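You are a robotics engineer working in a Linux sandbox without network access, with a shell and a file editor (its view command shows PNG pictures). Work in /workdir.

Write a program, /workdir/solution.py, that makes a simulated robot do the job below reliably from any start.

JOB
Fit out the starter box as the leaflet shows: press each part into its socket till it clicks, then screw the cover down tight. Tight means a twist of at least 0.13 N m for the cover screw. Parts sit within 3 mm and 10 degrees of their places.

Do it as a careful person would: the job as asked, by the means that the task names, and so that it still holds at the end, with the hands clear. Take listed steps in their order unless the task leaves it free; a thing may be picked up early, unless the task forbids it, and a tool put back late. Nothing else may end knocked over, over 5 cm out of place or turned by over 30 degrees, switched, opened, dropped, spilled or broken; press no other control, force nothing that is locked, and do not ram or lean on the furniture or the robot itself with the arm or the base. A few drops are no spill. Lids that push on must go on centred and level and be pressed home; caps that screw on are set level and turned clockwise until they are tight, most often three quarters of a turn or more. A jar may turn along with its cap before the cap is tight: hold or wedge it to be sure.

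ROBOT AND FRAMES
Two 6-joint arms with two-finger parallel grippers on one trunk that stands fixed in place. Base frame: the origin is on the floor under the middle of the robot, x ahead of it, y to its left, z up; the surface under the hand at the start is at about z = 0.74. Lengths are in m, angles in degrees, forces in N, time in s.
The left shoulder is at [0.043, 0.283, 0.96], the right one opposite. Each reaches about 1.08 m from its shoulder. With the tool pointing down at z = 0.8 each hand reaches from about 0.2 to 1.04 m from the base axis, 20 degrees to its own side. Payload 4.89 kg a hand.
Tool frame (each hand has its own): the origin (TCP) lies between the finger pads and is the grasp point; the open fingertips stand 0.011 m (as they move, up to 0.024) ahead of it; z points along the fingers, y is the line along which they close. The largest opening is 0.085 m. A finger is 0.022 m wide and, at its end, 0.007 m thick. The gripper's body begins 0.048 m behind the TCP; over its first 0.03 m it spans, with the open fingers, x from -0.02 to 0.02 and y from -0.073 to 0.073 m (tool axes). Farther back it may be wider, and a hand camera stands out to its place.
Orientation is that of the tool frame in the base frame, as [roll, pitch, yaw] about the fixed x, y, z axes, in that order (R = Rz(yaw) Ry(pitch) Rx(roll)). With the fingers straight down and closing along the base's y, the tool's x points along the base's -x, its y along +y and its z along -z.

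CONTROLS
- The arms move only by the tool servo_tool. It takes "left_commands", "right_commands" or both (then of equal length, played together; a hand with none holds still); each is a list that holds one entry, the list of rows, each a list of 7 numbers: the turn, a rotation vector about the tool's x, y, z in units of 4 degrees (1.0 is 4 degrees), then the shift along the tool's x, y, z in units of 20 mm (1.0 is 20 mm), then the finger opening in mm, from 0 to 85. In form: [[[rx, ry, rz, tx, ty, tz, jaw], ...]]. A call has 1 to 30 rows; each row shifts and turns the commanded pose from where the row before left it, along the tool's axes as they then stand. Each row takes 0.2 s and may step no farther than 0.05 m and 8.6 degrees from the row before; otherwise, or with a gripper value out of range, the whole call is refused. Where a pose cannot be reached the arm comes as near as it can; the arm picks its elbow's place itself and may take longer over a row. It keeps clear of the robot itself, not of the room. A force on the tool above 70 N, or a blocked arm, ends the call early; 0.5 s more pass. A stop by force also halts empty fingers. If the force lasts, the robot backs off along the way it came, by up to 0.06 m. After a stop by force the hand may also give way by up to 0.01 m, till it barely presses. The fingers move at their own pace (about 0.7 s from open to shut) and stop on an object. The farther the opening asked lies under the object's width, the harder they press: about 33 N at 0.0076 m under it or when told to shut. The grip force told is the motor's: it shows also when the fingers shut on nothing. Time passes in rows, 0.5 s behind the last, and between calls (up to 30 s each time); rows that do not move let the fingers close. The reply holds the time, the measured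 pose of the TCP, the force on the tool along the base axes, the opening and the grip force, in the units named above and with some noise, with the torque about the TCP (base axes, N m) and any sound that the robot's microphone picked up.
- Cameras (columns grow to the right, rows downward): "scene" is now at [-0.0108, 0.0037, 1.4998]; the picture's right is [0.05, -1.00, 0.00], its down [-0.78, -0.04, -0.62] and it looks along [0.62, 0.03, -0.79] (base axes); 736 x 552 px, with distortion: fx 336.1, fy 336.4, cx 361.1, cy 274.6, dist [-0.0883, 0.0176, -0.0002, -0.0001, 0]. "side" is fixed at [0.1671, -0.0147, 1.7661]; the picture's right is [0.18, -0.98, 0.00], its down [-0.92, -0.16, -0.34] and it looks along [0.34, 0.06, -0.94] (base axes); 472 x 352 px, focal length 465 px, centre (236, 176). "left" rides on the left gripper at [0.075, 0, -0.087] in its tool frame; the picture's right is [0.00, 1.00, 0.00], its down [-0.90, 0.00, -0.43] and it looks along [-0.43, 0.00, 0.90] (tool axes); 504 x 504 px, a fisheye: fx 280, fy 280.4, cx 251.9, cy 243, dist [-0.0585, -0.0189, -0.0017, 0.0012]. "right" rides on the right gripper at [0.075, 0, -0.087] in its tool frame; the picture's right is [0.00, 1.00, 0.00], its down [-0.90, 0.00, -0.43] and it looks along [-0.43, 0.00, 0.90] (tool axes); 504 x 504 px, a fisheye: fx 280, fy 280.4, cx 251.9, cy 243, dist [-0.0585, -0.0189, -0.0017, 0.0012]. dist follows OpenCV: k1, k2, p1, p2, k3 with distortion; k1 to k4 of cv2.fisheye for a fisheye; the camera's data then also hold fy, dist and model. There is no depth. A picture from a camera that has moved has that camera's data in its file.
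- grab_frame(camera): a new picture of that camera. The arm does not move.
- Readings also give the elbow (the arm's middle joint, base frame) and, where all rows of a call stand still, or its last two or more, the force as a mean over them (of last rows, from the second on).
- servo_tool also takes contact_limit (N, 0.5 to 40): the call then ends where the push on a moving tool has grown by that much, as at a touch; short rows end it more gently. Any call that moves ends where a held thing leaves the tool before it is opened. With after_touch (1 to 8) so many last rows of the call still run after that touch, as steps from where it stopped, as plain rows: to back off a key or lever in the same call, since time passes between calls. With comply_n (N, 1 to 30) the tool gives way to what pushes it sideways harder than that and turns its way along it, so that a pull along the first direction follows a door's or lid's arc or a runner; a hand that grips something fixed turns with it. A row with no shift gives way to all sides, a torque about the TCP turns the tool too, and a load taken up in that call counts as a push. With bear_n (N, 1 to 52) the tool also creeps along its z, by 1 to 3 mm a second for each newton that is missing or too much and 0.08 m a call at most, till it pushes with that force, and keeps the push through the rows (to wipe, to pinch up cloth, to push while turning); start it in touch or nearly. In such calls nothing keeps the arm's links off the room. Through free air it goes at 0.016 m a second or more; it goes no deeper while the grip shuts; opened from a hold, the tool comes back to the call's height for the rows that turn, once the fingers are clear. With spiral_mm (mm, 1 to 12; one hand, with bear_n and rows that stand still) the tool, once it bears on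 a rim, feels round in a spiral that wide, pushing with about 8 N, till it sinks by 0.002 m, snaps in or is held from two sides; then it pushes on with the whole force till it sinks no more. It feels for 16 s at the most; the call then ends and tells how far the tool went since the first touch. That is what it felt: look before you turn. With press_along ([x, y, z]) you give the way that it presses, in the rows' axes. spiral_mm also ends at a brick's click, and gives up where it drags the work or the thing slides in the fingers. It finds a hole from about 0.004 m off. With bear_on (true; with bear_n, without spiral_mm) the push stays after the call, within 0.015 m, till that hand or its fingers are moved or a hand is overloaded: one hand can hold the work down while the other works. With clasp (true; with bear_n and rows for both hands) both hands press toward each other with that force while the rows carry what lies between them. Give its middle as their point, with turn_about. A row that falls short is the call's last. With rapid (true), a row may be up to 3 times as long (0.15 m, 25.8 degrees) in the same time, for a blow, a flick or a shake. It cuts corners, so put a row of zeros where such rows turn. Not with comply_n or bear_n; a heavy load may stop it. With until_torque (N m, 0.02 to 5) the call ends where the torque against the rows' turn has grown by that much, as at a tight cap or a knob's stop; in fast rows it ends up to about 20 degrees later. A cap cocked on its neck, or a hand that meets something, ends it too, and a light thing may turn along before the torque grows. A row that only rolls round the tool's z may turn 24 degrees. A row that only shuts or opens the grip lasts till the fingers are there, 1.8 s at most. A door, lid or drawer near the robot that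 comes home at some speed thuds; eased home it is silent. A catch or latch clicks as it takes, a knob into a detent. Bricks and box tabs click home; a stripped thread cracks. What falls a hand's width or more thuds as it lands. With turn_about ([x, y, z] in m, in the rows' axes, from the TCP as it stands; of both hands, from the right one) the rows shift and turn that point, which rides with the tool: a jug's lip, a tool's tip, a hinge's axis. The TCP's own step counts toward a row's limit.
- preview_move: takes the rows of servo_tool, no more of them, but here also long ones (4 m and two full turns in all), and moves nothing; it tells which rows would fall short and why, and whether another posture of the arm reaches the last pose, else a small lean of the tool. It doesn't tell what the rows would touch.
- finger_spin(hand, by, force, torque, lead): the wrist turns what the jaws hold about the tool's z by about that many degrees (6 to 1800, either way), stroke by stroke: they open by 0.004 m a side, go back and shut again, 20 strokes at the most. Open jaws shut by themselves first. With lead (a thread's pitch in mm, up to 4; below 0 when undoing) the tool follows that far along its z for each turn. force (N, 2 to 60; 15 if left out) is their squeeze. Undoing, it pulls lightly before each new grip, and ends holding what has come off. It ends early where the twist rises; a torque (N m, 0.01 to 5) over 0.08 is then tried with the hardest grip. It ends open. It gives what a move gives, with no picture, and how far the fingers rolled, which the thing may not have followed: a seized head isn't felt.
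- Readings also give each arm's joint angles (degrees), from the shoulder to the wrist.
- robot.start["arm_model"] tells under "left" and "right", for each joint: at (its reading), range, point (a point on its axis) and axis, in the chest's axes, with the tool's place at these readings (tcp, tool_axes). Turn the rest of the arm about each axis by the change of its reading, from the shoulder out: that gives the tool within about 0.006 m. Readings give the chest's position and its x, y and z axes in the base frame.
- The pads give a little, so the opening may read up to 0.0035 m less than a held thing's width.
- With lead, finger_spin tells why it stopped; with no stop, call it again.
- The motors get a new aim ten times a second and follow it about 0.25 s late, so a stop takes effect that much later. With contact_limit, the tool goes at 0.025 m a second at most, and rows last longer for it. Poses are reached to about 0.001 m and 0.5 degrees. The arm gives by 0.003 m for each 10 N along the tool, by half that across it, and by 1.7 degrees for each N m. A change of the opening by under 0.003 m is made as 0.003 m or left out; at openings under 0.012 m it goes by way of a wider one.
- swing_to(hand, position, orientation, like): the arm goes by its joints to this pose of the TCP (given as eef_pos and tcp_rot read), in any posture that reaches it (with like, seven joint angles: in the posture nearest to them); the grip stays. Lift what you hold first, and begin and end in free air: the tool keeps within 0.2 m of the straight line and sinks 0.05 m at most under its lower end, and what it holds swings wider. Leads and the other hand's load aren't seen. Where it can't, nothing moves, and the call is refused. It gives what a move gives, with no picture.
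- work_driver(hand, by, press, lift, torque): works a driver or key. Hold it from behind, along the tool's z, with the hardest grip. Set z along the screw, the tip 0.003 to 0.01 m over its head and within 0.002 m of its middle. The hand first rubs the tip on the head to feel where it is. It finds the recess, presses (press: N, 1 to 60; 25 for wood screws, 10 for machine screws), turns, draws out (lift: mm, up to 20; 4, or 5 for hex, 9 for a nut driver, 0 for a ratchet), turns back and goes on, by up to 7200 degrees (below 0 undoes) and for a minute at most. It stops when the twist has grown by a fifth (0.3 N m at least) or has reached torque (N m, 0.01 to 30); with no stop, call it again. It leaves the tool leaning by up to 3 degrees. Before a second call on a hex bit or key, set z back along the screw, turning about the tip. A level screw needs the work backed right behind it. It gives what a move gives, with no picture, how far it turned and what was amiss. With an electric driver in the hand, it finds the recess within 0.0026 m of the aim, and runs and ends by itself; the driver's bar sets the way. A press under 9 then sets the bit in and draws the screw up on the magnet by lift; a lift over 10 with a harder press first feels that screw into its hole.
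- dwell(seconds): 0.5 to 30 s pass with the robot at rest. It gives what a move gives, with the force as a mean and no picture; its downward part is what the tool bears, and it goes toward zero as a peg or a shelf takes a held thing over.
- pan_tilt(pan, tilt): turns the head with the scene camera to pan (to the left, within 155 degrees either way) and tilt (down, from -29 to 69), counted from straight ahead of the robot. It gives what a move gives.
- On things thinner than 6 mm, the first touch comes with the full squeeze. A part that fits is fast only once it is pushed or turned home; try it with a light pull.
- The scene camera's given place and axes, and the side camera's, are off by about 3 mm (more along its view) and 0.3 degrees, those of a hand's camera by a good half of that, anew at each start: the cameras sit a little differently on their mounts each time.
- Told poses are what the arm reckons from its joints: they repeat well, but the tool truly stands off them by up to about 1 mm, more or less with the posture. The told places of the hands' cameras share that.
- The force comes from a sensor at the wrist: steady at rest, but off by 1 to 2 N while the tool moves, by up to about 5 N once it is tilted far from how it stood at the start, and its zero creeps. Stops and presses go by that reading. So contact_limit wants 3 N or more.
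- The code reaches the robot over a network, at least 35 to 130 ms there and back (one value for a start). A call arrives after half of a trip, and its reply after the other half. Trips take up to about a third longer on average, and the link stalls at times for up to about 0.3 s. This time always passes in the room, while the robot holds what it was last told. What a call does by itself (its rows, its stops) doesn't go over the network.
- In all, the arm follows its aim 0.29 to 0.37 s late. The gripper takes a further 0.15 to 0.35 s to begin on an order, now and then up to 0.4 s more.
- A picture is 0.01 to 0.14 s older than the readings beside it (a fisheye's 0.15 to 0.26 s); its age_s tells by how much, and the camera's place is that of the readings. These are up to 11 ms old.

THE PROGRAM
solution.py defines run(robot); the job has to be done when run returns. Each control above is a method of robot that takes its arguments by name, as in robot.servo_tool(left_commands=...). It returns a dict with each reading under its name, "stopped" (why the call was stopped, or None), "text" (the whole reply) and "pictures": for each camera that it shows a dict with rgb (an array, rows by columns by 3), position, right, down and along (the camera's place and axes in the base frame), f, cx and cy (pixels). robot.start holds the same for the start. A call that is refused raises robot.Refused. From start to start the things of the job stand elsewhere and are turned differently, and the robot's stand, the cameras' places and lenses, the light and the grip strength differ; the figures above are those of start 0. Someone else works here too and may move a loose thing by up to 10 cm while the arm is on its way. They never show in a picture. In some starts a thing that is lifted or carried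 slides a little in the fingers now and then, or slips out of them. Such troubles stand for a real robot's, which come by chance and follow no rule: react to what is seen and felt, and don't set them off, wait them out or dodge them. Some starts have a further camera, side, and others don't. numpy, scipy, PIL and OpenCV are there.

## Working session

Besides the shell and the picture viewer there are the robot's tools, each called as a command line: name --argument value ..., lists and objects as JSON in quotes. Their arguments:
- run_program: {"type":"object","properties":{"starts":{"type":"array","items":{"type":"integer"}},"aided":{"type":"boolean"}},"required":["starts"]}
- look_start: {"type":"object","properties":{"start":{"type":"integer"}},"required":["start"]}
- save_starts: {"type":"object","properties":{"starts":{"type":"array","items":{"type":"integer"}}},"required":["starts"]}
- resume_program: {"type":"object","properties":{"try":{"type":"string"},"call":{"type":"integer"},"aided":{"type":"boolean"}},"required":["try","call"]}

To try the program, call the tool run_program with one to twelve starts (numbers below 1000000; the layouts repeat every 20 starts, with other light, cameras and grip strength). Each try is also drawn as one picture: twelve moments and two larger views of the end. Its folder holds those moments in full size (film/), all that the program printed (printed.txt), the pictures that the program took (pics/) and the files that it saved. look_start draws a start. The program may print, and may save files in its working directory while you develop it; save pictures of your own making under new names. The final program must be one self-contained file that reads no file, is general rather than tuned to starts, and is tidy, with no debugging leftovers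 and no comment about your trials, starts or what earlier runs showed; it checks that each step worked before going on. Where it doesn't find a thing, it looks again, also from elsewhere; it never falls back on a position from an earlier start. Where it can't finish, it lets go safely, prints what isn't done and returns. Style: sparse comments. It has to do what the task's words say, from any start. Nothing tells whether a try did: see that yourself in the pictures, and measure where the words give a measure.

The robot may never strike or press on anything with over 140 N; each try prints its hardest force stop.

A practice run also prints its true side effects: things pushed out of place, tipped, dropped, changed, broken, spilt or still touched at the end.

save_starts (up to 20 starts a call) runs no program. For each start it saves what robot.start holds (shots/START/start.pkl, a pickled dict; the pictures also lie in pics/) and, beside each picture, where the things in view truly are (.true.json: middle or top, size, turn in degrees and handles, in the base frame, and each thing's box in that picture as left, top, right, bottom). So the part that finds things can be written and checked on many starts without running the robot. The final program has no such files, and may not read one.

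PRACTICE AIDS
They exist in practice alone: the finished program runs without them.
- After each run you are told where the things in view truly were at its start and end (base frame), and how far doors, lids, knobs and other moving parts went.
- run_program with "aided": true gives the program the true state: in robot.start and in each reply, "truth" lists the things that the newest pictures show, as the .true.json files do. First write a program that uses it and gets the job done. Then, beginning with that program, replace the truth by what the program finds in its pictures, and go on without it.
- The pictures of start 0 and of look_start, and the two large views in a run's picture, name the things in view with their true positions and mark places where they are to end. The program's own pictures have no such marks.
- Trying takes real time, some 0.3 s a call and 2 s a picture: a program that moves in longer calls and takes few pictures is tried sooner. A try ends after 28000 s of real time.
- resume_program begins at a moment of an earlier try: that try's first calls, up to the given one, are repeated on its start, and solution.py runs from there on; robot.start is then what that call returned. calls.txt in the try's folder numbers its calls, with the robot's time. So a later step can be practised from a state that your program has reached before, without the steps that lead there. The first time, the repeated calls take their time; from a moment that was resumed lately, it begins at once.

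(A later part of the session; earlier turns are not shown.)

```bash
cd /workdir && cat src/e_hand.py src/f_plan.py
```

```text
# ---------------------------------------------------------------- hands

DOWN = np.diag([-1.0, 1, -1])
LENS = np.array([75, 0, -87])
WIDE = 85


class Setback(Exception):
    """A step did not go as it was meant to."""


def tool(heading, tilt=0):
    """Fingers down with the camera looking towards the heading, then tilted about the closing line."""
    return turn(heading * Z) @ DOWN @ turn(tilt * Y)


def tip(width):
    """How far the fingertips stand ahead of the TCP."""
    return np.sqrt(55 ** 2 - (width / 2 - 6.6) ** 2) - 30.7


@cache
def gripper(width, spare=0):
    """The hand's solids, the fingers' first, when it is open by spare on each side of that width."""
    end, inner = tip(width), width / 2 + spare

    def finger(*levels):
        return Solid([[(x, inner, end - back), (x, inner + thick, end - back), (-x, inner + thick, end - back), (-x, inner, end - back)]
                      for back, x, thick in levels], None)

    pieces = [finger((6, 11, 7), (0, 11, 7)), finger((20, 11, 15), (6, 11, 13.5)), finger((48, 14, 31), (20, 11, 15))]
    return [piece.at(T) for piece in pieces for T in HALF_TURN] + [
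        box(40, 2 * inner + 26, -48, end - 38), slab([(-95, 40, 128 + inner / 2), (-48, 40, 128 + inner / 2), (end - 48, 28, 2 * inner + 62)]),
        rod(40, -240, -95, n=12), box(36, 36, -120, -85, at=(83, 0)), box(30, 44, -124, -87, at=(-42, 0))]


@cache
def feelers(width, spare, rough):
    """Points on the hand, and the margin that each should keep."""
    rows = []
    for k, solid in enumerate(gripper(width, spare)):
        step, margin = (3.5, 0) if k < 4 else (6, 1) if k < 7 else (12, 5) if k != 8 else (20, 8)
        points = solid.corners if rough else np.vstack([solid.corners, solid.skin(step)[0], solid.wire(step * 0.8)[:, 0]])
        rows.append(np.c_[points, [margin] * len(points)])
    rows = np.vstack(rows)
    return rows[:, :3], rows[:, 3]


class Hand:
    def __init__(self, robot, side):
        self.robot, self.side, self.sign = robot, side, 1 if side == 'right' else -1
        self.root = 1000 * (np.array(robot.start['arm_model'][side]['point'][0]) + robot.start['chest position'])
        self.home = pose((360, -440 * self.sign, self.root[2] + 90), DOWN)
        self.camera, self.jaw, self.held, self.hold, self.clicked = Camera(), WIDE, None, None, False
        self.read(robot.start)

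    def read(self, reply):
        R = Rotation.from_euler('xyz', reply[self.side + '_tcp_rot'], degrees=True).as_matrix()
        self.T = pose(1000 * np.array(reply[self.side + '_eef_pos']), R)
        self.width, self.stopped = 1000 * reply[self.side + '_gripper_width'], reply.get('stopped')
        heard = str(reply.get('heard') or '')
        if 'snap' in heard or 'pop' in heard:
            self.clicked = heard.rfind('snap') > heard.rfind('pop')
        if self.held:
            self.held.T = self.T @ inv(self.hold)

    def parked(self):
        return np.linalg.norm((self.T - self.home)[:3, 3]) < 20

    def wrist(self, p, z):
        """The wrist's middle, the normal of the arm's plane and the direction of the wrist's link."""
        middle = p - 242 * z
        x, y = np.moveaxis(middle - self.root, -1, 0)[:2]
        heading = np.arctan2(y, x) - self.sign * np.arcsin(127 / np.maximum(np.hypot(x, y), 127))
        across = np.stack([-np.sin(heading), np.cos(heading), 0 * heading], -1)
        return middle, across, unit(np.cross(z, across))

    def twist(self, T):
        link = self.wrist(T[..., :3, 3], T[..., :3, 2])[2]
        return np.arctan2((link * T[..., :3, 1]).sum(-1), -(link * T[..., :3, 0]).sum(-1))

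    def ease(self, T):
        """Positive where the arm reaches the pose, up to 1 where it does so easily."""
        middle, across, link = self.wrist(T[..., :3, 3], T[..., :3, 2])
        stretch = np.linalg.norm(middle - 100 * link - 127 * self.sign * across - self.root, axis=-1)
        folded = -self.sign * (T[..., :3, 2] * across).sum(-1)
        return np.min([(790 - stretch) / 50, (stretch - 190) / 50, (168 - np.degrees(abs(self.twist(T)))) / 25,
                       (-T[..., 2, 2] - 0.45) * 20, (0.8 - folded) * 15], 0).clip(None, 1)

    def room(self, T, things, width, spare=0, rough=False, most=6):
        """The least clearance of hand and wrist at these poses."""
        points, margin = feelers(width, spare, rough)
        middle, across, link = self.wrist(T[..., :3, 3], T[..., :3, 2])
        joints = np.stack([middle, middle - 100 * link, middle - 100 * link - 127 * self.sign * across], -2)
        return np.minimum((gap(things, place(T, points), most + 8) - margin).min(-1), gap(things, joints, most + 70).min(-1) - 70).clip(None, most)

    def path(self, a, b, step=45, degrees=8):
        """Poses from a to b that start and stop gently and never wind the wrist through its limit."""
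        n, first, last = 1, self.twist(a), self.twist(b)
        while True:
            u = (1 - np.cos(np.linspace(0, np.pi, n + 1)))[:, None] / 2
            p, z = a[:3, 3] + u * (b - a)[:3, 3], unit(a[:3, 2] + u * (b - a)[:3, 2])
            link, twist = self.wrist(p, z)[2], first + u * (last - first)
            x = -link * np.cos(twist) - np.cross(z, link) * np.sin(twist)
            poses = pose(p, np.stack([x, np.cross(z, x), z], -1))
            excess = max(np.linalg.norm(np.diff(p, axis=0), axis=1).max() / step, angle(poses[1:], poses[:-1]).max() / degrees)
            if excess <= 1:
                return list(poses[1:])
            n = max(n + 1, int(n * min(excess, 4)))

    def run(self, poses, **options):
        last = self.T
        for i in range(0, len(poses), 30):
            rows = []
            for T in poses[i:i + 30]:
                step, last = inv(last) @ T, T
                rows.append(np.r_[Rotation.from_matrix(step[:3, :3]).as_rotvec(degrees=True) / 4, step[:3, 3] / 20, self.jaw].tolist())
            self.read(self.robot.servo_tool(**{self.side + '_commands': [rows]}, **options))
            if self.held and (self.width < 0.65 * self.held.gripped or 'left the tool' in (self.stopped or '')):
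                self.held.last, self.held.T, self.held = self.held.T, None, None
                raise Setback('it slipped out of the fingers')
            if self.stopped:
                if not options:
                    raise Setback(self.stopped)
                break

    def go(self, *stops, exact=False):
        poses, last = [], self.T
        for T in stops:
            poses += self.path(last, T, *((30, 6) if self.held else ()))
            last = T
        self.run(poses + [last] * 2)
        for _ in range(3):
            off = np.linalg.norm((self.T - last)[:3, 3]) + angle(self.T, last)
            if off < (0.5 if exact else 4):
                return
            self.run(self.path(self.T, last) + [last] * 2)
        if off > 4:
            raise Setback('the arm fell short')

    def lower(self, T, limit=4):
        """Go gently to the pose or to a touch. Returns how far short of it the hand stopped."""
        start = self.T
        count = int(np.linalg.norm((T - start)[:3, 3]) / 2.5) + 1
        self.run([pose(start[:3, 3] + u * (T - start)[:3, 3], T[:3, :3]) for u in np.linspace(0, 1, count + 1)[1:]], contact_limit=limit)
        return (self.T - T)[2, 3]

    def bear(self, force, **options):
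        """Push straight down with that force."""
        self.run([self.T] * 6, bear_n=force, press_along=(-self.T[2, :3]).tolist(), **options)

    def set_jaw(self, opening):
        if opening != self.jaw:
            self.jaw = opening
            self.run([self.T])

    def picture(self):
        return self.robot.grab_frame(camera=self.side)['pictures'][self.side]

    def check_hold(self, picture):
        """See whether the held part has slid down in the fingers, and allow for it."""
        part, shots, results = self.held, [Shot(picture, self.camera)], []
        expected, fingers = part.T, Thing('fingers', gripper(part.gripped, 0.5)[:4], self.T)
        for part.T in raised(expected, -np.arange(0, 16, 3.0)[:, None]):
            results.append((refine(part, shots, [fingers], [0.3, 0.5, 1.5, 1, 2, 1], (3, 2, 2), axes=self.T[:3, :3]), part.T))
        share, slid = max(results, key=lambda r: r[0])
        part.T = slid if share > results[0][0] + 0.15 else expected
        self.hold = inv(part.T) @ self.T


# ---------------------------------------------------------------- planning a grip

# hold: the tool's pose in the part's frame. goal: the part's pose when it is put down.
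Move = namedtuple('Move', 'hold width goal merit')
FINGERTIPS = grid(np.arange(-15, 16, 3), [0], np.arange(-24, 24.1, 1.5))
LEAST_ROOM = 0.8


def pinches(part):
    """For each way to pinch the part from above: the tool's pose in its frame, the width and the smaller patch that is touched."""
    up, closings = part.T[2, :3], [Z, -Z, X, -X, Y, -Y]
    if part.round:
        closings[2:] = FULL_TURN[:, :3, :3] @ (unit(np.cross(Z, up)) if abs(up[2]) < 0.99 else Y)
    corners = np.vstack([s.corners for s in part.grips])
    skin, normals = map(np.vstack, zip(*(s.skin(1.5) for s in part.grips)))
    for y in closings:
        low, high = (corners @ y).min(), (corners @ y).max()
        if abs(y @ up) < 0.6 and high - low < 56:
            z, touched = X if y[2] else -Z, min(skin @ y > high - 0.45, skin @ y < low + 0.45, key=np.sum)
            for R in turn(np.arange(0, 360, 7.5)[:, None] * y) @ np.c_[np.cross(y, z), y, z]:
                if R[:, 2] @ up < -0.45:
                    yield pose((low + high) / 2 * y, R), round(high - low), skin[touched], np.linalg.norm(normals[touched], axis=1)


def lift_line(pick):
    """The way out of a grip: as nearly straight up as the closing line allows."""
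    return unit(Z - pick[2, 1] * pick[:3, 1])


def rough_moves(hand, part, others, goals):
    """Moves that pass a rough check, each with its merit but for the room, and the most room that it may have."""
    for pinch, width, patch, area in pinches(part):
        places, merits = goals(pinch[:3, :3])
        if not len(places):
            continue
        offset = (patch @ pinch[:3, :3])[None] - FINGERTIPS[:, None]
        size = np.sqrt(((abs(offset[..., 0]) < 10) & (offset[..., 2] < -2.5) & (offset[..., 2] > -36)) @ area)
        holds = pinch @ pose(FINGERTIPS - tip(width) * Z)
        picks = part.T @ holds
        ease = hand.ease(picks)
        keep = np.flatnonzero((size > 6) & (ease > 0))
        keep = keep[hand.room(picks[keep], [part], width, 2.5, True) > 1]
        room = hand.room(picks[keep], others, width, 2.5, True)
        keep, room = keep[room > LEAST_ROOM], room[room > LEAST_ROOM]
        easy = np.minimum(ease[keep], hand.ease(places[:, None] @ holds[keep]))
        k, j = np.nonzero(easy > 0)
        i = keep[j]
        puts = places[k] @ holds[i]
        variety = RNG.normal(0, 0.1 + 0.4 * part.mishaps, len(places))
        merit = (merits[k] + variety[k] + easy[k, j] + 0.25 * np.minimum(size[i], 18)
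                 - 0.04 * abs(FINGERTIPS[i, 0]) - 1.5 * (picks[i, 2, 2] + puts[:, 2, 2]) - 3 * abs(picks[i, 2, 1]))
        room = np.minimum(room[j], hand.room(puts, others, width, 2, True, 4))
        for n in np.flatnonzero(room > LEAST_ROOM):
            yield Move(holds[i[n]], width, places[k[n]], merit[n]), room[n]


def plan(hand, part, others, goals):
    """The best move, or None. goals(R) gives places for the part, and their merits, if the tool's axes in its frame are R."""
    best = None
    for move, bound in sorted(rough_moves(hand, part, others, goals), key=lambda o: -o[0].merit - o[1])[:3000]:
        least = max(LEAST_ROOM, best.merit - move.merit + 0.05 if best else 0)
        if bound <= least:
            break
        room = pick_room(hand, part, others, part.T @ move.hold, move.width, 2.5)
        if room > least:
            room = min(room, hand.room(move.goal @ move.hold, others, move.width, 2, most=4))
        if room > least:
            best = move._replace(merit=move.merit + room)
    return best


def pick_room(hand, part, others, pick, width, spare):
    poses = pose(np.array([[0], [8], [20]]) * lift_line(pick)) @ pick
    if hand.room(pick, [part], width, spare) < 1:
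        return 0
    return hand.room(poses, others, width, spare).min()


def widest(room):
    """How far to open each finger, given the room that an opening leaves."""
    least = room(2.5)
    return max(spare for spare in (2.5, 4, 6, 8) if room(spare) >= min(least, 0.6 * spare) - 0.3)
```

```bash
cd /workdir && cat src/g_job.py
```

```text
# ---------------------------------------------------------------- the job

SPARE_SPOTS = [(-175, y) for y in (-120, -30, -210, 60, -300, 150)]
SEARCH_SPOTS = [(25, -60), (25, -330), (-170, -60), (-170, -330), (25, 245), (-170, 245)]
TWIST = 0.18


class Job:
    def __init__(self, robot):
        self.robot = robot
        self.hands = self.left, self.right = Hand(robot, 'left'), Hand(robot, 'right')
        self.board, self.base = Thing('board', board_solids()), Thing('base', base_solids())
        self.leaflet, self.trunk = Thing('leaflet', leaflet_solids()), Thing('trunk', [box(400, 500, 0, 1300)], np.eye(4))
        self.fuses, self.plugs, self.cover, self.screws = fuses(), plugs(), cover(), screws()
        self.parts, self.cloth = [*self.fuses, *self.plugs, self.cover, *self.screws], []

    def things(self, *without):
        everything = (self.board, self.base, self.leaflet, self.trunk, *self.cloth, *self.parts)
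        return [t for t in everything if t.T is not None and t not in without]

    def local(self, T):
        return (inv(self.board.T) @ T)[:3, 3]

    # moving about

    def travel(self, hand, T, exact=False):
        """Go to the pose by the lowest way that is clear."""
        things, start, ways = self.things(hand.held, self.trunk), hand.T, []
        width = hand.held.gripped if hand.held else round(hand.jaw)
        for height in (None, *(max(start[2, 3], T[2, 3]) + np.arange(0, 200, 20))):
            a, b = (start, T) if height is None else (raised(U, height - U[2, 3]) for U in (start, T))
            poses = np.array([a, *hand.path(a, b, 25, 12)])
            room = hand.room(poses, things, width, most=12).min()
            if hand.held:
                room = min(room, gap(things, place(poses @ inv(hand.hold), hand.held.shell()), 12).min())
            ways.append((room - 0.2 * len(ways), [T] if height is None else [a, b, T]))
            if room >= 10:
                break
        hand.go(*max(ways, key=lambda way: way[0])[1], exact=exact)

    def turn_to(self, hand):
        """Park the other hand, so that this one has the bench to itself."""
        for other in self.hands:
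            if other is not hand and not other.parked():
                self.travel(other, other.home)
        return hand

    def nearer(self, point):
        """The hand for work at that point: the right one where it reaches with ease."""
        far = np.linalg.norm((point - self.right.root)[:2]) > 800 or (point - self.board.T[:3, 3])[1] > 80
        return self.left if far and point[1] > 0 else self.right

    # looking

    def look(self, hand, choices):
        """A list with the shot from the first of these poses that can be taken up; empty if there is none."""
        for T in choices:
            if hand.ease(T) > 0 and hand.room(T, self.things(), WIDE, most=12) >= 10:
                hand.set_jaw(WIDE)
                self.travel(hand, T)
                return [Shot(hand.picture(), hand.camera, True)]
        return []

    def look_from(self, hand, stations):
        """Shots with the camera at these places over the board: x, y, z, heading, tilt."""
        shots = []
        for *at, heading, tilt in stations:
            poses = [self.board.T @ pose(at - R @ LENS + (-back, 0, back / 2), R)
                     for back in (0, 40, 80) for R in [tool(heading, tilt)]]
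            shots += self.look(hand, poses)
        return shots

    def overview(self, hand, x, y):
        return self.look_from(hand, [(x, y + 100, 250, -90, 0), (x + 65, y, 250, 0, 0), (x - 135, y, 250, 0, 0), (x, y - 100, 250, 90, 0)])

    def base_views(self, hand):
        return self.look_from(hand, [(0, -30, 190, 90, 0), (-110, 0, 170, 0, -20), (0, 0, 190, 0, 25), (0, 40, 190, -90, 0)])

    def close_ups(self, hand, part):
        """Shots from four sides, two of them facing the ends of a part that lies."""
        target, others = part.T[:3, 3], self.things(part)
        axis = part.T[:3, 2] if abs(part.T[2, 2]) < 0.8 else part.T[:3, 0] + part.T[:3, 1]
        points = place(part.T, part.solids[0].corners * 0.8)

        def choices(heading):
            for tilt, distance in ((-20, 165), (-20, 200), (-5, 170), (-5, 210), (10, 200), (10, 250)):
                for aside in (0, 25, -25):
                    R = tool(heading + aside, tilt)
                    eye = target - distance * R @ turn(-31 * Y) @ Z
                    if hidden(others, points, eye).mean() < 0.6:
                        yield pose(eye - R @ LENS, R)

        headings = np.degrees(np.arctan2(axis[1], axis[0])) + np.arange(0, 360, 90)
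        twists = np.array([hand.twist(pose(target, tool(h))) for h in headings])
        order = np.argsort(twists if hand.twist(hand.T) < 0 else -twists)
        return [shot for k in order for shot in self.look(hand, choices(headings[k]))]

    def area(self, x0, x1, y0, y1, heights, step=6):
        x, y, z = self.board.T[:3, 3]
        return x + np.arange(x0, x1, step), y + np.arange(y0, y1, step), z + np.array(heights)

    def find_board(self):
        for hand in self.hands:
            hand.go(hand.home)
        level = self.right.root[2] - 220
        for aim in (None, (0, 55), (20, 50), (-20, 50)):
            if aim:
                self.robot.pan_tilt(pan=aim[0], tilt=aim[1])
            shots = [Shot(self.robot.grab_frame(camera='scene')['pictures']['scene'], Camera())]
            balance(shots, grid(np.arange(260, 380, 10), np.arange(-200, 200, 20), [level]), [], 'table')
            self.board.T = pose((600, 50, level - TABLE))
            if scan(self.board, shots, (160, 260, 18), 20) > 0.3 and filling(self.board, shots[0], [])[1] > 0.4:
                self.leaflet.T = self.board.T @ pose((290, 0, TABLE))
                scan(self.leaflet, shots, (45, 135, 12), 15)
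                return
        raise Setback('the board was not found')

    def find_base(self, hand):
        """Find the base from several sides, which also shows how the hand's camera sits."""
        for _ in range(3):
            shots = self.base_views(hand)
            wood = place(self.board.T, np.vstack([grid(np.arange(85, 130, 8), np.arange(-150, 150, 10), [0]),
                                                  grid(np.arange(-30, 80, 8), [-160, -140, 140, 160], [0])]))
            balance(shots, wood, self.things(), 'wood')
            self.base.T, hand.camera.mount = self.board.T, np.eye(4)
            scan(self.base, shots, (35, 35, 6), 7, np.array([1, 1, 1, 0, 0, 1]))
            if refine(self.base, shots, [], [5, 5, 3, 0, 0, 2], (6, 5, 4, 3, 2, 2, 2), calibrate=True) > 0.45:
                self.board.T = self.base.T
                return shots
        raise Setback('the base was not found')

    def survey(self):
        self.find_board()
        self.find_base(self.left)
        self.cover.last = self.board.T @ pose(self.cover.stand - self.cover.low[2] * Z)
        self.identify(self.cover, self.overview(self.left, *self.cover.stand[:2]), wide=True)
        near = self.find_base(self.turn_to(self.right))
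        shots = self.overview(self.right, 25, -60) + self.overview(self.right, 25, -330)
        self.leaflet.T = raised(self.leaflet.T, self.board.T[2, 3] + TABLE - self.leaflet.T[2, 3])
        scan(self.leaflet, near + shots, (30, 30, 6), 10)
        for part, at in zip(self.fuses, CRADLES):
            part.T = self.board.T @ pose((*at, 11), turn(90 * Y))
        for part in self.screws:
            part.T = self.board.T @ pose(part.stand - part.low[2] * Z)
        for part in sorted(self.plugs, key=lambda p: p.solids[0].colour in ('white', 'black', 'grey')):
            part.last = self.board.T @ pose((25, -250, 0))
            if search(part, shots, self.things(part), self.area(-260, 260, -480, 300, range(-9, 30, 9))) < 0.3:
                part.T = None
        self.cloth = heaps(shots, self.things(), self.area(-300, 320, -680, -300, [TABLE + 8], 5), 45)

    def identify(self, part, shots, wide=False):
        """Work out the part's pose from shots of where it was last, or with wide of anywhere near. Returns whether it is there."""
        others = self.things(part)
        part.last = part.last if part.T is None else part.T
        x, y, _ = self.local(part.last)
        if len(shots) < 2:
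            good = False
        elif part is self.cover:
            start = self.board.T @ pose((x, y, -part.low[2]))
            good = (search_cover(part, shots, others, start) if wide else fit_cover(part, shots, others)) > FOUND
        else:
            if wide:
                good = search(part, shots, others, self.area(x - 190, x + 190, y - 190, y + 190, range(-9, 100, 9))) > 0.3
            else:
                good = fit(part, shots, others, part.last[:3, 3]) > FOUND
            if good:
                orient(part, shots, others)
                if part in self.screws and part.T[2, 2] < -0.8 and self.over_hole(part):
                    part.T = part.T @ FLIPS[1]
                settle(part, shots, others)
        if not good:
            part.T = None
        return good

    def over_hole(self, screw):
        """Whether the screw's knob is over a holder or a post, where its shaft can't be seen."""
        holes = np.vstack([place(self.board.T, [(*at, 0) for at in HOLDERS]), place(self.base.T, [(*at, 0) for at in HOLES])])
        return np.linalg.norm((holes - screw.T[:3, 3])[:, :2], axis=1).min() < 5

    def loose_near(self, part, reach):
        """The other loose parts within reach of this one, the nearest first."""
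        def distance(other):
            return gap([other], part.T[None, :3, 3], reach)[0]

        loose = [p for p in self.things(part) if p in self.parts and not p.seated]
        return sorted((p for p in loose if distance(p) < reach), key=distance)

    def missing(self, part, shots):
        """Whether the shots show the part's place without it."""
        part.body.T = part.T
        seen = match(part.body, shots, self.things(part))
        return seen is not None and seen < 0.22

    def hunt(self, part, origin):
        """Look for a part that is not where it was: round there first, then all over the bench."""
        for x, y in [self.local(origin)[:2], *SEARCH_SPOTS]:
            part.last = pose(place(self.board.T, [(x, y, 0)])[0], origin[:3, :3])
            shots = self.overview(self.turn_to(self.nearer(part.last[:3, 3])), x, y)
            if len(shots) > 1 and self.identify(part, shots, wide=True):
                return
        part.last, part.decoys = origin, []
        raise Setback('it was not found')

    def locate(self, part):
        """Get the part's exact pose, and check that its neighbours are still in their places. Returns the hand for it."""
        origin = part.last if part.T is None else part.T
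        for _ in range(5):
            hunted = part.T is None
            if hunted:
                self.hunt(part, origin)
            hand = self.turn_to(self.nearer(part.T[:3, 3]))
            shots = self.close_ups(hand, part)
            if not self.identify(part, shots):
                part.decoys += [part.last[:3, 3]] * hunted
            elif np.linalg.norm((part.T - part.last)[:3, 3]) < 25:
                for other in self.loose_near(part, 130):
                    if other is not self.cover and self.missing(other, shots):
                        self.identify(other, shots, wide=True)
                return hand
        part.last = origin
        raise Setback('it could not be made out')

    def in_place(self, part, above):
        """Whether the part stands over its seat, no higher than that above it."""
        seats = self.base.T @ part.seat @ part.twins
        off = (part.T - seats[0])[:3, 3]
        return np.linalg.norm(off[:2]) < 3.5 and -9 < off[2] < above and angle(seats, part.T).min() < 14

    # handling

    def seats(self, part, lean):
        poses = self.base.T @ part.seat @ part.twins

        def goals(R):
            upright = -poses[:, 2, :3] @ R[:, 2] > np.cos(np.radians(lean))
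            return poses[upright], np.zeros(upright.sum())

        return goals

    def rests(self, part):
        """Places to put the part down: upright on its stand or the free table if that can be done, else lying across the robot."""
        spots = place(self.board.T, [(x, y, TABLE) for x, y in SPARE_SPOTS])
        room = gap(self.things(part, self.board, self.trunk), spots + 10 * Z, 70)
        spot = spots[np.argmax(room - 0.01 * np.arange(len(spots)))]
        stand = place(self.board.T, [part.stand])[0] if part.stand else spot

        def goals(R):
            y, poses, merits = R[:, 1], [], []
            crosswise = abs(y[2]) < 0.5
            sides = [np.cross(y, Z), np.cross(Z, y)] if crosswise else [part.T[2, :3]] if part.round else [X, -X, Y, -Y]
            ways = [(Z, stand, 12)] if crosswise and part not in self.fuses else []
            closings = [Y, -Y]
            if part is not self.cover:
                ways += [(unit(u - (u @ y) * y), spot, 0) for u in sides]
                closings += [X, -X]
            for up, at, merit in ways:
                for closing in closings if R[:, 2] @ up < -0.45 else ():
                    turned = np.c_[np.cross(closing, Z), closing, Z] @ np.c_[np.cross(y, up), y, up].T
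                    poses.append(pose(at - (part.corners @ up).min() * Z, turned))
                    merits.append(merit + 3 * abs(turned[1, 2]) + 0.3 * abs(closing[0]))
            return np.array(poses), np.array(merits)

        return goals

    def choose(self, hand, part, goals):
        """The best move; the fingers may brush a cloth if there is no other way."""
        move = plan(hand, part, self.things(part), goals)
        if not move and gap(self.cloth, part.T[None, :3, 3], 60) < 60:
            move = plan(hand, part, self.things(part, *self.cloth), goals)
        return move

    def check_unmoved(self, part, shot):
        body, others = part.body, self.things(part)
        body.T = part.T
        if filling(body, shot, others)[0] > 0.4:
            share = refine(body, [shot], others, FLAT * 3, (5, 4, 3, 2))
            if np.linalg.norm((body.T - part.T)[:3, 3]) > 4 or share < 0.15 or filling(body, shot, others)[1] < 0.22:
                raise Setback('it has been moved')

    def grip(self, hand, part, move):
        pick = part.T @ move.hold
        line = lift_line(pick)
        hovers = [pose(height * line) @ pick for height in (45, 60, 80, 110, 140)]
        shots = self.look(self.turn_to(hand), hovers)
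        if shots:
            self.check_unmoved(part, shots[0])
        opening = move.width + 2 * widest(lambda s: pick_room(hand, part, self.things(part, *self.cloth), pick, move.width, s))
        hand.set_jaw(opening)
        if not shots:
            self.travel(hand, hovers[0])
        hand.go(pose(35 * line) @ pick, exact=True)
        if hand.lower(pick, 6) > 2.5:
            raise Setback('something is in the way of the fingers')
        if hand.stopped:
            hand.go(raised(hand.T, 1))
        hand.set_jaw(0)
        if abs(hand.width - move.width + 1) > 3:
            hand.set_jaw(opening)
            raise Setback('the grip missed')
        hand.hold, part.gripped = move.hold @ pose((inv(pick) @ hand.T)[:3, 3] * (1, 0, 1)), move.width

    def pick_up(self, hand, part, move):
        self.grip(hand, part, move)
        hand.held = part
        part.pressed = self.left.clicked = self.right.clicked = False
        free = pose(12 * lift_line(hand.T)) @ hand.T
        hand.go(free, raised(free, 25))

    def let_go(self, hand):
        part, hand.held = hand.held, None
        hand.set_jaw(part.gripped + 2 * widest(lambda s: hand.room(hand.T, self.things(part), part.gripped, s)))
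        hand.go(pose(45 * lift_line(hand.T)) @ hand.T)

    def set_down(self, hand, goal):
        put = goal @ hand.hold
        self.travel(hand, raised(put, 35))
        hand.go(raised(put, 18))
        hand.lower(raised(put, -8), 3)
        self.let_go(hand)

    def set_aside(self, hand, part):
        """Put the part on the free table, upright if possible. Returns whether there was a way to."""
        move = self.choose(hand, part, self.rests(part))
        if move:
            self.pick_up(hand, part, move)
            self.set_down(hand, move.goal)
        return bool(move)

    def make_room(self, part):
        for other in self.loose_near(part, 70):
            if other is not self.cover and self.set_aside(self.locate(other), other):
                return
        raise Setback('there is no room to grip it')

    def follow_base(self, shots):
        """The base has some play in its frame: fit it anew, and what is seated in it goes along."""
        before = self.base.T
        if refine(self.base, shots, self.things(self.base, self.board), [1.5, 1.5, 0, 0, 0, 0.7], (4, 3, 2, 2)) < 0.3:
            self.base.T = before
        for part in self.parts:
            if part.seated:
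                part.T = self.base.T @ inv(before) @ part.T

    def bring_in(self, hand, part, goal):
        """Lower the held part into its place till it touches. Returns how far short of home that is."""
        seat = inv(self.base.T) @ goal
        heights = np.arange(0, 120, 2.0)
        clear = gap(self.things(part), place(raised(goal, heights[:, None]), part.shell())).min(1) > 4
        entry = heights[np.flatnonzero(~clear).max(initial=0) + 1]
        if part is not self.cover:
            self.travel(hand, raised(goal @ hand.hold, entry + 65) @ pose(-45 * X))
            picture = hand.picture()
            hand.check_hold(picture)
            self.follow_base([Shot(picture, hand.camera, False)])
        put = self.base.T @ seat @ hand.hold
        self.travel(hand, raised(put, entry + 25))
        hand.go(raised(put, entry + 10), exact=True)
        return hand.lower(raised(put, -7)) - 7

    def press_fuse(self, hand, fuse):
        """Press the fuse into its clips with the shut fingertips."""
        poses = self.base.T @ pose(fuse.seat[:3, 3] + (fuse.half[0] + tip(0)) * Z, [tool(90), tool(-90)])
        T = poses[np.argmax(hand.room(poses, self.things(fuse), 0) + hand.ease(poses))]
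        fuse.pressed = True
        self.travel(hand, raised(T, 40))
        hand.set_jaw(0)
        hand.go(raised(T, 14), exact=True)
        if not 1.5 < hand.lower(raised(T, -5)) < 12:
            raise Setback('it does not lie in its clips')
        hand.bear(28)
        hand.go(raised(hand.T, 45))

    def press_plug(self, hand, part):
        """Feel the held plug into its socket and press it home. A round one is also turned till its key finds the slot."""
        hand.bear(25, spiral_mm=3)
        start = part.T
        for twist in (0, 2.5, -2.5, 5, -5) if part.round and len(part.twins) == 1 else (0,):
            if not hand.clicked:
                if twist:
                    free = raised(start, 2)
                    hand.go(pose(free[:3, 3], part.T[:3, :3]) @ hand.hold, nudged(free, np.r_[0, 0, 0, twist * Z]) @ hand.hold)
                hand.bear(30 if twist else 36)

    def install(self, hand, part, move):
        self.pick_up(hand, part, move)
        high = self.bring_in(hand, part, move.goal)
        if part in self.plugs:
            self.press_plug(hand, part)
        elif high > 2.5:
            hand.bear(10, spiral_mm=3)
        if part in self.screws and hand.T[2, 2] < -0.998 and self.in_place(part, 2.5):
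            return self.tighten(hand, part)
        self.let_go(hand)
        if part in self.fuses and not hand.clicked:
            self.press_fuse(hand, part)
        if hand.clicked and part in self.fuses + self.plugs:
            part.seated, part.T = True, move.goal

    def tighten(self, hand, screw):
        """Turn the gripped screw down till the twist is reached."""
        hand.held = None
        for _ in range(2):
            hand.read(self.robot.finger_spin(hand=hand.side, by=1800, force=15, torque=TWIST, lead=1.0))
            if hand.stopped:
                break
        screw.tight, hand.jaw = 'twist' in (hand.stopped or ''), max(hand.width, 30)
        screw.T = raised(self.base.T @ screw.seat, -4)
        hand.go(raised(hand.T, 45))

    def advance(self, part):
        """Look at the part and take the next step towards its being home."""
        hand = self.locate(part)
        if self.in_place(part, 2) and (part is self.cover or part not in self.screws and any(h.clicked for h in self.hands)):
            part.seated = True
        elif part in self.fuses and self.in_place(part, 6) and not part.pressed:
            self.press_fuse(hand, part)
        elif part in self.screws and self.in_place(part, 3):
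            part.seated = part.tight and self.in_place(part, -2.5)
            if not part.seated:
                part.T = pose(part.T[:3, 3], self.base.T[:3, :3])
                move = self.choose(hand, part, self.seats(part, part.lean))
                if not move:
                    raise Setback('there is no room to turn it')
                self.grip(hand, part, move)
                self.tighten(hand, part)
        else:
            for lean in (part.lean, 50) if part in self.screws else (part.lean,):
                for worker in sorted(self.hands, key=lambda h: h is not hand):
                    move = self.choose(worker, part, self.seats(part, lean))
                    if move:
                        return self.install(worker, part, move)
            if not self.set_aside(hand, part):
                self.make_room(part)
            part.mishaps += 0.5

    def recover(self):
        """Get the hands free and empty."""
        for hand in self.hands:
            if self.local(hand.T)[2] < 140:
                hand.go(raised(hand.T, 40))
            if hand.held:
                places, merits = self.rests(hand.held)(hand.hold[:3, :3])
                self.set_down(hand, places[np.argmax(merits + 20 * np.minimum(hand.ease(places @ hand.hold), 0.2))])

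    def fit_in(self, part):
        upset = self.left.clicked = self.right.clicked = False
        for _ in range(14):
            try:
                if upset:
                    self.recover()
                upset = False
                self.advance(part)
                if part.seated:
                    return
            except (Setback, self.robot.Refused) as why:
                print(f'{part.name}: {why}')
                upset, part.mishaps = True, part.mishaps + 1
        raise Setback(f'the {part.name} could not be put in')

    def inspect(self):
        """Look the fitted base over before it is covered."""
        shots = self.base_views(self.turn_to(self.left))
        self.follow_base(shots)
        for part in self.fuses + self.plugs:
            if self.missing(part, shots):
                self.locate(part)
                if not self.in_place(part, 3):
                    part.seated = False
                    self.fit_in(part)

    def work(self):
        self.survey()
        for part in self.parts:
            if part is self.cover:
                self.inspect()
            self.fit_in(part)


def run(robot):
    job = Job(robot)
    try:
        job.work()
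        job.turn_to(None)
    except Exception as why:
        print(f'Stopped: {why}')
        try:
            job.recover()
            job.turn_to(None)
        except Exception as why:
            print(f'The hands could not be cleared: {why}')
    undone = [part.name for part in job.parts if not part.seated]
    print('Not done: ' + ', '.join(undone) if undone else 'All parts are in and the cover is screwed down.')
```

```bash
cd /workdir && cat dev/wrap.py build.sh tmp/rep.py tmp/reg.py tmp/common.py tmp/sum.sh tmp/sub.py; ls tmp runs | head -150; free -m; nproc
```

```text
# ================================================================ DEV ONLY
import pickle, time, traceback, builtins
_out = open('log.txt', 'w')
def print(*a): builtins.print(*a, file=_out, flush=True)
np.set_printoptions(linewidth=200, suppress=True, precision=1)
LOG = {'pics': [], 'truth': {}, 'job': None, 'events': []}
NAMES = {'fuse': 'cartridge fuse', 'breaker': 'overload breaker', 'capacitor': 'start capacitor', 'relay': 'start relay', 'cover': 'starter cover', 'screw': 'cover screw', 'base': 'starter base'}
_read, _picture = Hand.read, Hand.picture
def _note(reply):
    if reply.get('truth'): LOG['truth'] = reply['truth']
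    LOG['t'] = reply.get('time') or LOG.get('t', 0)
def read(self, reply):
    _read(self, reply); _note(reply)
    self.heard = str(reply.get('heard') or ''); self.force = np.array(reply[self.side + '_wrist_force']); LOG['text'] = reply.get('text')
    if self.stopped or self.heard:
        print('      t%.0f %s %s F%s w%.1f | %s | %s' % (LOG['t'], self.side[0], LOG['job'].local(self.T) if LOG['job'] and LOG['job'].board.T is not None else '', self.force, self.width, (self.stopped or '').replace('the force on the tool changed by as much as was asked', 'TOUCH').replace('stopped at row', '')[:60], self.heard))
def picture(self):
    o = self.robot.grab_frame(camera=self.side); _note(o); p = o['pictures'][self.side]
    LOG['pics'].append(dict(p, rgb=cv2.imencode('.png', p['rgb'])[1], truth=o.get('truth'), tool=self.T, jaw=self.jaw, side=self.side, held=self.held and self.held.name, hold=self.hold)); return p
Hand.read, Hand.picture = read, picture
def against(part):
    if part.T is None: return 'none'
    s = '%s up%s' % (LOG['job'].local(part.T), np.round(part.T[2, :3], 1))
    c = np.vstack([x.corners for x in part.solids]); c = place(part.T, [(c.min(0) + c.max(0)) / 2])[0]
    ts = [t for t in LOG['truth'] if t['name'] == NAMES.get(part.name, part.name)]
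    if ts:
        t = min(ts, key=lambda t: np.linalg.norm(np.array(t['centre']) * 1000 - c))
        s += ' err%s tilt %.0f/%s' % (c - np.array(t['centre']) * 1000, np.degrees(np.arccos(np.clip(part.T[2, 2], -1, 1))), t.get('tilt'))
    return s
def state():
    j = LOG['job']
    return dict(T={i: t.T for i, t in enumerate([j.board, j.base, j.leaflet] + j.parts)}, seated=[p.seated for p in j.parts], cloth=[(c.solids[0].rings, c.T) for c in j.cloth],
                cams=[(h.camera.mount, h.camera.gain) for h in j.hands], n=len(LOG['pics']), hands=[h.T for h in j.hands])
def traced(name, show):
    old = getattr(Job, name)
    def new(self, *a, **k):
        LOG['job'] = self; t0 = time.process_time(); before = state()
        try:
            r = old(self, *a, **k)
        finally:
            LOG['events'].append((name, [self.parts.index(x) for x in a if isinstance(x, Part)], before, state()))
        if r is not None or name != 'choose': print('  t%.0f #%d %s %s (%.0fs)' % (LOG.get('t', 0), len(LOG['pics']), name, show(self, r, *a), time.process_time() - t0)); return r
    setattr(Job, name, new)
def _tilt(T): return np.degrees(np.arccos(np.clip(-T[2, 2], -1, 1)))
_fit = fit
def fit(part, *a):
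    LOG['q'] = q = _fit(part, *a); return q
traced('find_base', lambda j, r, h: '%s mount %s %s' % (j.base.T[:3, 3], h.camera.mount[:3, 3], [np.array(t['centre']) * 1000 for t in LOG['truth'] if t['name'] == 'starter base']))
traced('survey', lambda j, r: 'lost %s cloth %s' % ([p.name for p in j.parts if p.T is None], [j.local(c.T) for c in j.cloth]))
traced('identify', lambda j, r, p, shots, *a: '%s n%d %s q%.2f ev%.2f %s' % (p.name, len(shots), r, LOG.get('q', 0), evidence(p, p.T, shots, j.things(p)) if r and p is not j.cover else 0, against(p)))
traced('choose', lambda j, m, h, p, g: m and 'w%d merit %.1f tilt %.0f>%.0f up%s hold%s room %.1f %.1f' % (m.width, m.merit, _tilt(p.T @ m.hold), _tilt(m.goal @ m.hold), m.goal[2, :3], m.hold[:3, 3] + tip(m.width) * m.hold[:3, 2], pick_room(h, p, j.things(p), p.T @ m.hold, m.width, 2.5), h.room(m.goal @ m.hold, j.things(p), m.width, 2)))
traced('grip', lambda j, r, h, p, m: '%s w%.1f' % (h.side, h.width))
traced('follow_base', lambda j, r, s: '%s | %s' % (j.local(j.base.T), [against(h.held) for h in j.hands if h.held]))
traced('bring_in', lambda j, r, h, p, g: 'high %.1f' % r)
traced('install', lambda j, r, h, p, g: 'SEATED' if p.seated else 'NOT SEATED' if p in j.fuses + j.plugs else '')
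traced('inspect', lambda j, r: '')
_missing = Job.missing
def missing(self, part, shots):
    r = _missing(self, part, shots); m = match(part.body, shots, self.things(part))
    if m is not None and m < 0.35: print('MISSING' if r else '  weak', part.name, '%.2f' % m, against(part))
    return r
Job.missing = missing
_hold = Hand.check_hold
def check_hold(self, picture):
    before = self.held.T; _hold(self, picture)
    if np.abs(self.held.T - before).max() > 0.01: print('SLID', self.held.name, (self.held.T - before)[:3, 3], '%.1f' % angle(self.held.T, before))
Hand.check_hold = check_hold
_fit_cover = fit_cover
def fit_cover(*a):
    LOG['q'] = q = _fit_cover(*a); return q
_work = Job.work
def work(self):
    try: _work(self)
    except Exception:
        print(traceback.format_exc()[-1500:]); raise
Job.work = work
class Setback(Exception):
    def __init__(self, why):
        super().__init__(why + (' :: ' + str(LOG.get('text'))[:600].replace('\n', ' ') if 'short' in why else ''))
_run = run
def run(robot):
    _run(robot)
    pickle.dump((LOG['pics'], LOG['events'], {k: v for k, v in robot.start.items() if k != 'pictures'}), open('log.pkl', 'wb'))
    builtins.print('seated', ''.join('x' if p.seated else '-' for p in LOG['job'].parts))
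cd /workdir; cat src/*.py > solution.py; [ "$1" = final ] || cat dev/wrap.py $1 >> solution.py; python -c "import ast;ast.parse(open('solution.py').read())"; wc -l solution.py
import os; os.environ['MODS']='abcdefg'
exec(open('/workdir/tmp/common.py').read())
class Rep:
    def __init__(s,run):
        s.pics,s.events,s.start=pickle.load(open('/workdir/runs/%s/log.pkl'%run,'rb'))
    def job(s,st):
        class Rb: start=s.start
        j=Job(Rb)
        for i,t in enumerate([j.board,j.base,j.leaflet]+j.parts): t.T=st['T'][i]
        for p,x in zip(j.parts,st['seated']): p.seated=x; p.last=p.T
        j.cloth=[Thing('cloth',[Solid(r,None)],T) for r,T in st['cloth']]
        for h,(m,g),T in zip(j.hands,st['cams'],st['hands']): h.camera.mount,h.camera.gain,h.T=m,g,T
        s.j=j; return j
    def pic(s,i):
        p=dict(s.pics[i]); p['rgb']=cv2.imdecode(p['rgb'],1); return p
    def shot(s,i,mask=True):
        p=s.pic(i); return Shot(p,getattr(s.j,p['side']).camera,(p['jaw']==85) if mask else None)
    def at(s,name,n):
        return [e for e in s.events if e[0]==name and e[3]['n']==n][0]
tl=lambda T:np.degrees(np.arccos(np.clip(-T[2,2],-1,1)))
exec(open('/workdir/tmp/rep.py').read())
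import re,glob
NAMES = {'fuse': 'cartridge fuse', 'breaker': 'overload breaker', 'capacitor': 'start capacitor', 'relay': 'start relay', 'cover': 'starter cover', 'screw': 'cover screw'}
def cases(names,runs):
    for run in runs:
        r=Rep(run); L=[l for l in open('/workdir/runs/%s/log.txt'%run) if ' identify ' in l and l.startswith('  t')]
        E=[e for e in r.events if e[0]=='identify']; seen={}
        for e,l in zip(E,L):
            ns=int(re.search(r' n(\d+) ',l).group(1)); n=e[3]['n']; j=r.job(e[2]); part=j.parts[e[1][0]]
            if part.name not in names or ns<2: continue
            seen[e[1][0]]=seen.get(e[1][0],0)+1
            if seen[e[1][0]]>(9 if part.name=='screw' else 99): continue
            ts=[t for p in r.pics[n-ns:n] for t in p['truth'] or [] if t['name']==NAMES.get(part.name,part.name)]
            ref=part.T if part.T is not None else e[3]['T'][3+e[1][0]]
            if not ts: continue
            t=min(ts[::-1],key=lambda t:np.linalg.norm(np.array(t['centre'])*1000-ref[:3,3])) if ref is not None else ts[-1]
            yield run,n,r,j,part,[r.shot(i) for i in range(n-ns,n)],t,part.T is None,l
def err(part,t):
    c=place(part.T,[(part.low+part.high)/2])[0]; return c-np.array(t['centre'])*1000
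RUNS=sorted(d.split('/')[-1] for d in glob.glob('/workdir/runs/*') if os.path.exists(d+'/log.pkl') and d.split('/')[-1]>='013')
import pickle,sys,time,os
exec(''.join(open('/workdir/src/'+f).read() for f in sorted(os.listdir('/workdir/src')) if f[0] in os.environ.get('MODS','abcd')))
np.set_printoptions(linewidth=200,suppress=True,precision=2)
def load(k):
    A,L,S=pickle.load(open('/workdir/data/s%d.pkl'%k,'rb'))
    T={t['name']:t for p in A for t in p['truth']}
    O=np.array(T['starter base']['centre'])*1000;O[2]=757
    return A,L,S,T,O
def crop(shot,c,size,n,things=(),others=()):
    z=unit(c-shot.eye); x=unit(np.cross(z,Z+1e-3*X)); y=np.cross(z,x)
    u=(np.arange(n)-n/2+.5)*size/n
    im=np.clip(shot.colours(shot.project(c+u[None,:,None]*x+u[:,None,None]*y)),0,255).astype(np.uint8).copy()
    for t in things:
        P,_=visible_edges(t,shot,[o for o in others if o is not t])
        d=P-shot.eye; q=shot.eye+d*((c-shot.eye)@z/(d@z))[:,None]-c
        for a,b in zip(q@x,q@y): cv2.circle(im,(int((a/size*n+n/2-.5)*16),int((b/size*n+n/2-.5)*16)),12,(255,0,255),-1,cv2.LINE_AA,4)
    return im
def sheet(ims,cols,name='tmp/a.png'):
    ims=list(ims)
    while len(ims)%cols: ims.append(ims[0]*0)
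    cv2.imwrite('/workdir/'+name,np.vstack([np.hstack(ims[i:i+cols]) for i in range(0,len(ims),cols)])[...,::-1])
def label(im,s):
    return cv2.putText(np.ascontiguousarray(im),str(s),(3,14),0,0.45,(0,255,255),1)
for d in runs/$1_start*; do echo "== $d"; grep -n -E "^[a-zA-Z]|NOT SEATED|  weak|False" $d/log.txt | grep -v "All parts are in" | cut -c1-${2:-150} | head -n ${3:-12}; done
def sub(f, *pairs):
    s=open(f).read()
    for a,b in zip(pairs[::2],pairs[1::2]):
        assert s.count(a)==1,(f,a,s.count(a))
        s=s.replace(a,b)
    open(f,'w').write(s)
runs:
002_start3
003_start2
004_start4
005_start3
006_start3
007_start2
008_start2
009_start2
010_start0
010_start1
010_start2
010_start3
010_start4
010_start5
010_start6
010_start7
010_start8
010_start9
011_start10
011_start11
011_start12
011_start13
011_start14
011_start15
011_start16
011_start17
011_start18
011_start19
012_start2
013_start0
013_start1
013_start2
013_start3
014_start4
014_start5
014_start6
014_start7
014_start8
014_start9
015_start10
015_start11
015_start12
015_start13
015_start14
015_start15
015_start16
015_start17

tmp:
a.png
b.png
both.sh
c.png
cal2.npy
cal2L.npy
cals.pkl
col.py
colours.pkl
common.py
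e1.py
g0.png
g10.png
gt.py
gt0.pkl
gt10.pkl
leaf0.png
leaf1.png
leaf2.png
leaf3.png
m0.png
m1.png
o1
o2
poses0.pkl
reg.py
rep.py
sub.py
sum.sh
t1.py
t10.py
t11.py
t12.py
t13.py
t14.py
t15.py
t16.py
t17.py
t18.py
t19.py
t2.py
t20.py
t21.py
t22.py
t23.py
t24.py
t25.py
t26.py
t27.py
t28.py
t29.py
t3.py
t30.py
t31.py
t4.py
t5.py
t6.py
t7.py
t8.py
t9.py
v.py
               total        used        free      shared  buff/cache   available
Mem:            3984         344        3326          13         542        3640
Swap:              0           0           0
2
```

```bash
cd /workdir && cat tmp/t23.py tmp/t29.py tmp/t31.py
```

```text
exec(open('/workdir/tmp/reg.py').read())
_fit=fit; Q=[]
def fit(*a):
    q=_fit(*a); Q.append(q); return q
_sc=scan
def scan(*a):
    q=_sc(*a); Q.append(q); return q
_fc=fit_cover
def fit_cover(*a):
    q=_fc(*a); Q.append(q); return q
half=int(sys.argv[1])
for run,n,r,j,part,shots,t,wide,l in cases(sys.argv[2].split(','),RUNS[half::2]):
    if part.name=='cover':
        first=n<12; wide=wide or first
        if wide: part.last=pose(np.mean([s.eye for s in shots],0)); part.T=None
    elif wide: part.last=pose(np.array(t['centre'])*1000+(30,40,0))
    t0=time.time(); Q.clear(); g=j.identify(part,shots,wide)
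    print(run,n,part.name,'wide' if wide else '    ',g,np.round(Q,2),(err(part,t).round(1),'tilt %.0f/%s'%(np.degrees(np.arccos(min(1,part.T[2,2]))),t.get('tilt')), 'yaw %.1f/%s'%(np.degrees(np.arctan2(part.T[1,0],part.T[0,0]))%180,t.get('yaw',t.get('turn')))) if g else '','%.0fs'%(time.time()-t0),'| was',re.search(r'(True|False) q\S+',l).group(0),flush=True)
exec(open('/workdir/tmp/reg.py').read())
half=int(sys.argv[1])
for run,n,r,j,part,shots,t,wide,l in cases(['cover'],RUNS[half::2]):
    if not(n==8 or wide): continue
    c=np.array(t['centre'])*1000+31*Z; T=pose(c,turn(t.get('yaw')*Z))
    if sum(s.sees(c[None],[])[0] for s in shots)<3: continue
    out=[]
    for k in range(3):
        start=nudged(T,np.r_[RNG.uniform(-30,30,2),0,0,0,RNG.uniform(-20,20)]); start[2,3]=j.board.T[2,3]+72
        poses=nudged(start,grid(np.arange(-48,49,8),np.arange(-48,49,8),(-14,0,14,28),[0],[0],np.arange(-30,31,6)))
        d=lambda P:np.linalg.norm((P-T)[:,:3,3],axis=1)+np.minimum(angle(P,T),angle(P,T@HALF_TURN[1]))*1.5
        p1=climb(part,shots,[],poses,np.array([8,8,4,3,3,4]),24,12,5); p2=climb(part,shots,[],p1,np.array([4,4,2,1,1,1]),8,8)
        res=[]
        for part.T in p2: res.append((refine(part,shots,[],[3,3,2,1,1,1],(6,4,3,2)),part.T))
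        s,part.T=max(res,key=lambda r:r[0]); e0=d(part.T[None])[0]; q=fit_cover(part,shots,j.things(part))
        out.append('%4.1f %4.1f | %.2f %4.1f > %.2f %4.1f'%(d(p1).min(),d(p2).min(),s,e0,q,d(part.T[None])[0]))
    print(run,n,'   ||  '.join(out),flush=True)
exec(open('/workdir/tmp/reg.py').read())
ims=[]
r=Rep('015_start15')
for e in r.events:
    if e[0]=='grip' and e[1][0]==7:
        j=r.job(e[2]); part=j.parts[7]; n=e[3]['n']; s=r.shot(n-1); body=part.body; body.T=part.T; o=j.things(part)
        f=filling(body,s,o); sh=refine(body,[s],o,FLAT*3,(5,4,3,2))
        print(n,np.round(f,2),'%.2f %.1f'%(sh,np.linalg.norm((body.T-part.T)[:3,3])),np.round(filling(body,s,o),2))
        ims.append(label(crop(s,part.T[:3,3],110,300,[body]),n))
for n in (246,269):
    p=r.pic(n); ims.append(cv2.resize(p['rgb'][154:454,102:402],(300,300)))
sheet(ims,5)
```

```bash
cd /workdir && for k in 10 14 17; do echo == $k; ls runs/015_start$k; cat runs/015_start$k/log.txt | cut -c1-200 | tail -8; cat runs/015_start$k/printed.txt | tail -5; tail -3 runs/015_start$k/calls.txt | cut -c1-200; done; head -8 runs/015_start13/log.txt | cut -c1-200
```

```text
== 10
calls.txt
film
film.png
log.txt
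pics
printed.txt
solution.py
  t26 #4 find_base [544.7  45.  756.5] mount [-0.3 -0.8  3.6] [array([545.,  45., 793.])] (7s)
  t49 #8 identify cover n4 True q0.49 ev0.00 [ 25.6 244.8  71.1] up[-0.  0.  1.] err[-0.2  0.1 -1.4] tilt 1/0 (20s)
  t92 #12 find_base [545.6  45.5 756.1] mount [-0.6  0.8 -2.4] [array([545.,  45., 793.])] (7s)
43 130.3 s grab_frame
44 135.0 s servo_tool
45 135.1 s grab_frame
== 14
calls.txt
film
film.png
log.txt
pics
printed.txt
solution.py
  t27 #4 find_base [596.7  -4.  757.5] mount [-0.5  1.  -3.4] [array([595.,  -5., 793.])] (7s)
  t50 #8 identify cover n4 True q0.34 ev0.00 [ 22.8 243.8  74.6] up[ 0. -0.  1.] err[ 0.2 -1.7  3.1] tilt 3/0 (21s)
  t94 #12 find_base [595.5  -5.6 756.4] mount [ 0.4 -0.5 -0.8] [array([595.,  -5., 793.])] (7s)
43 131.6 s grab_frame
44 136.3 s servo_tool
45 136.4 s grab_frame
== 17
log.txt
pics
printed.txt
solution.py
  t25 #4 find_base [595.5  -4.3 757.4] mount [-0.8 -0.9  3.9] [array([595.,  -5., 793.])] (7s)
  t48 #8 identify cover n4 True q0.58 ev0.00 [ 25.  244.9  71. ] up[-0.  0.  1.] err[ 0.2  0.8 -0.6] tilt 0/0 (20s)
  t91 #12 find_base [595.6  -5.2 757.6] mount [ 0.1  0.1 -2.3] [array([595.,  -5., 793.])] (7s)
  t26 #4 find_base [646.2  96.4 756.9] mount [ 0.3  0.5 -1.5] [array([645.,  95., 793.])] (8s)
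  t50 #8 identify cover n4 False q0.24 ev0.00 none (20s)
  t95 #12 find_base [645.   95.3 756.5] mount [-0.4 -0.3 -0.7] [array([645.,  95., 793.])] (7s)
  t137 #20 survey lost ['cover'] cloth [array([  84.1, -526.8,  -17. ])] (116s)
  t156 #24 identify fuse n4 True q0.41 ev0.00 [  25.4 -261.8   10.7] up[-0.  1. -0.] err[ 0.1  0.4 -0.8] tilt 90/0 (1s)
  t156 #24 choose w14 merit 7.3 tilt 0>1 up[0. 1. 0.] hold[ 0.1 -4.5  0. ] room 1.2 1.4 (0s)
  t179 #25 grip right w13.7 (0s)
  t187 #26 follow_base [-0.1  0.2  0. ] | ['[-44.3  12.7 104.8] up[-0.  1. -0.] err[-0.3 -0.  -0.7] tilt 90/4'] (0s)tail: cannot open 'runs/015_start17/calls.txt' for reading: No such file or directory
```

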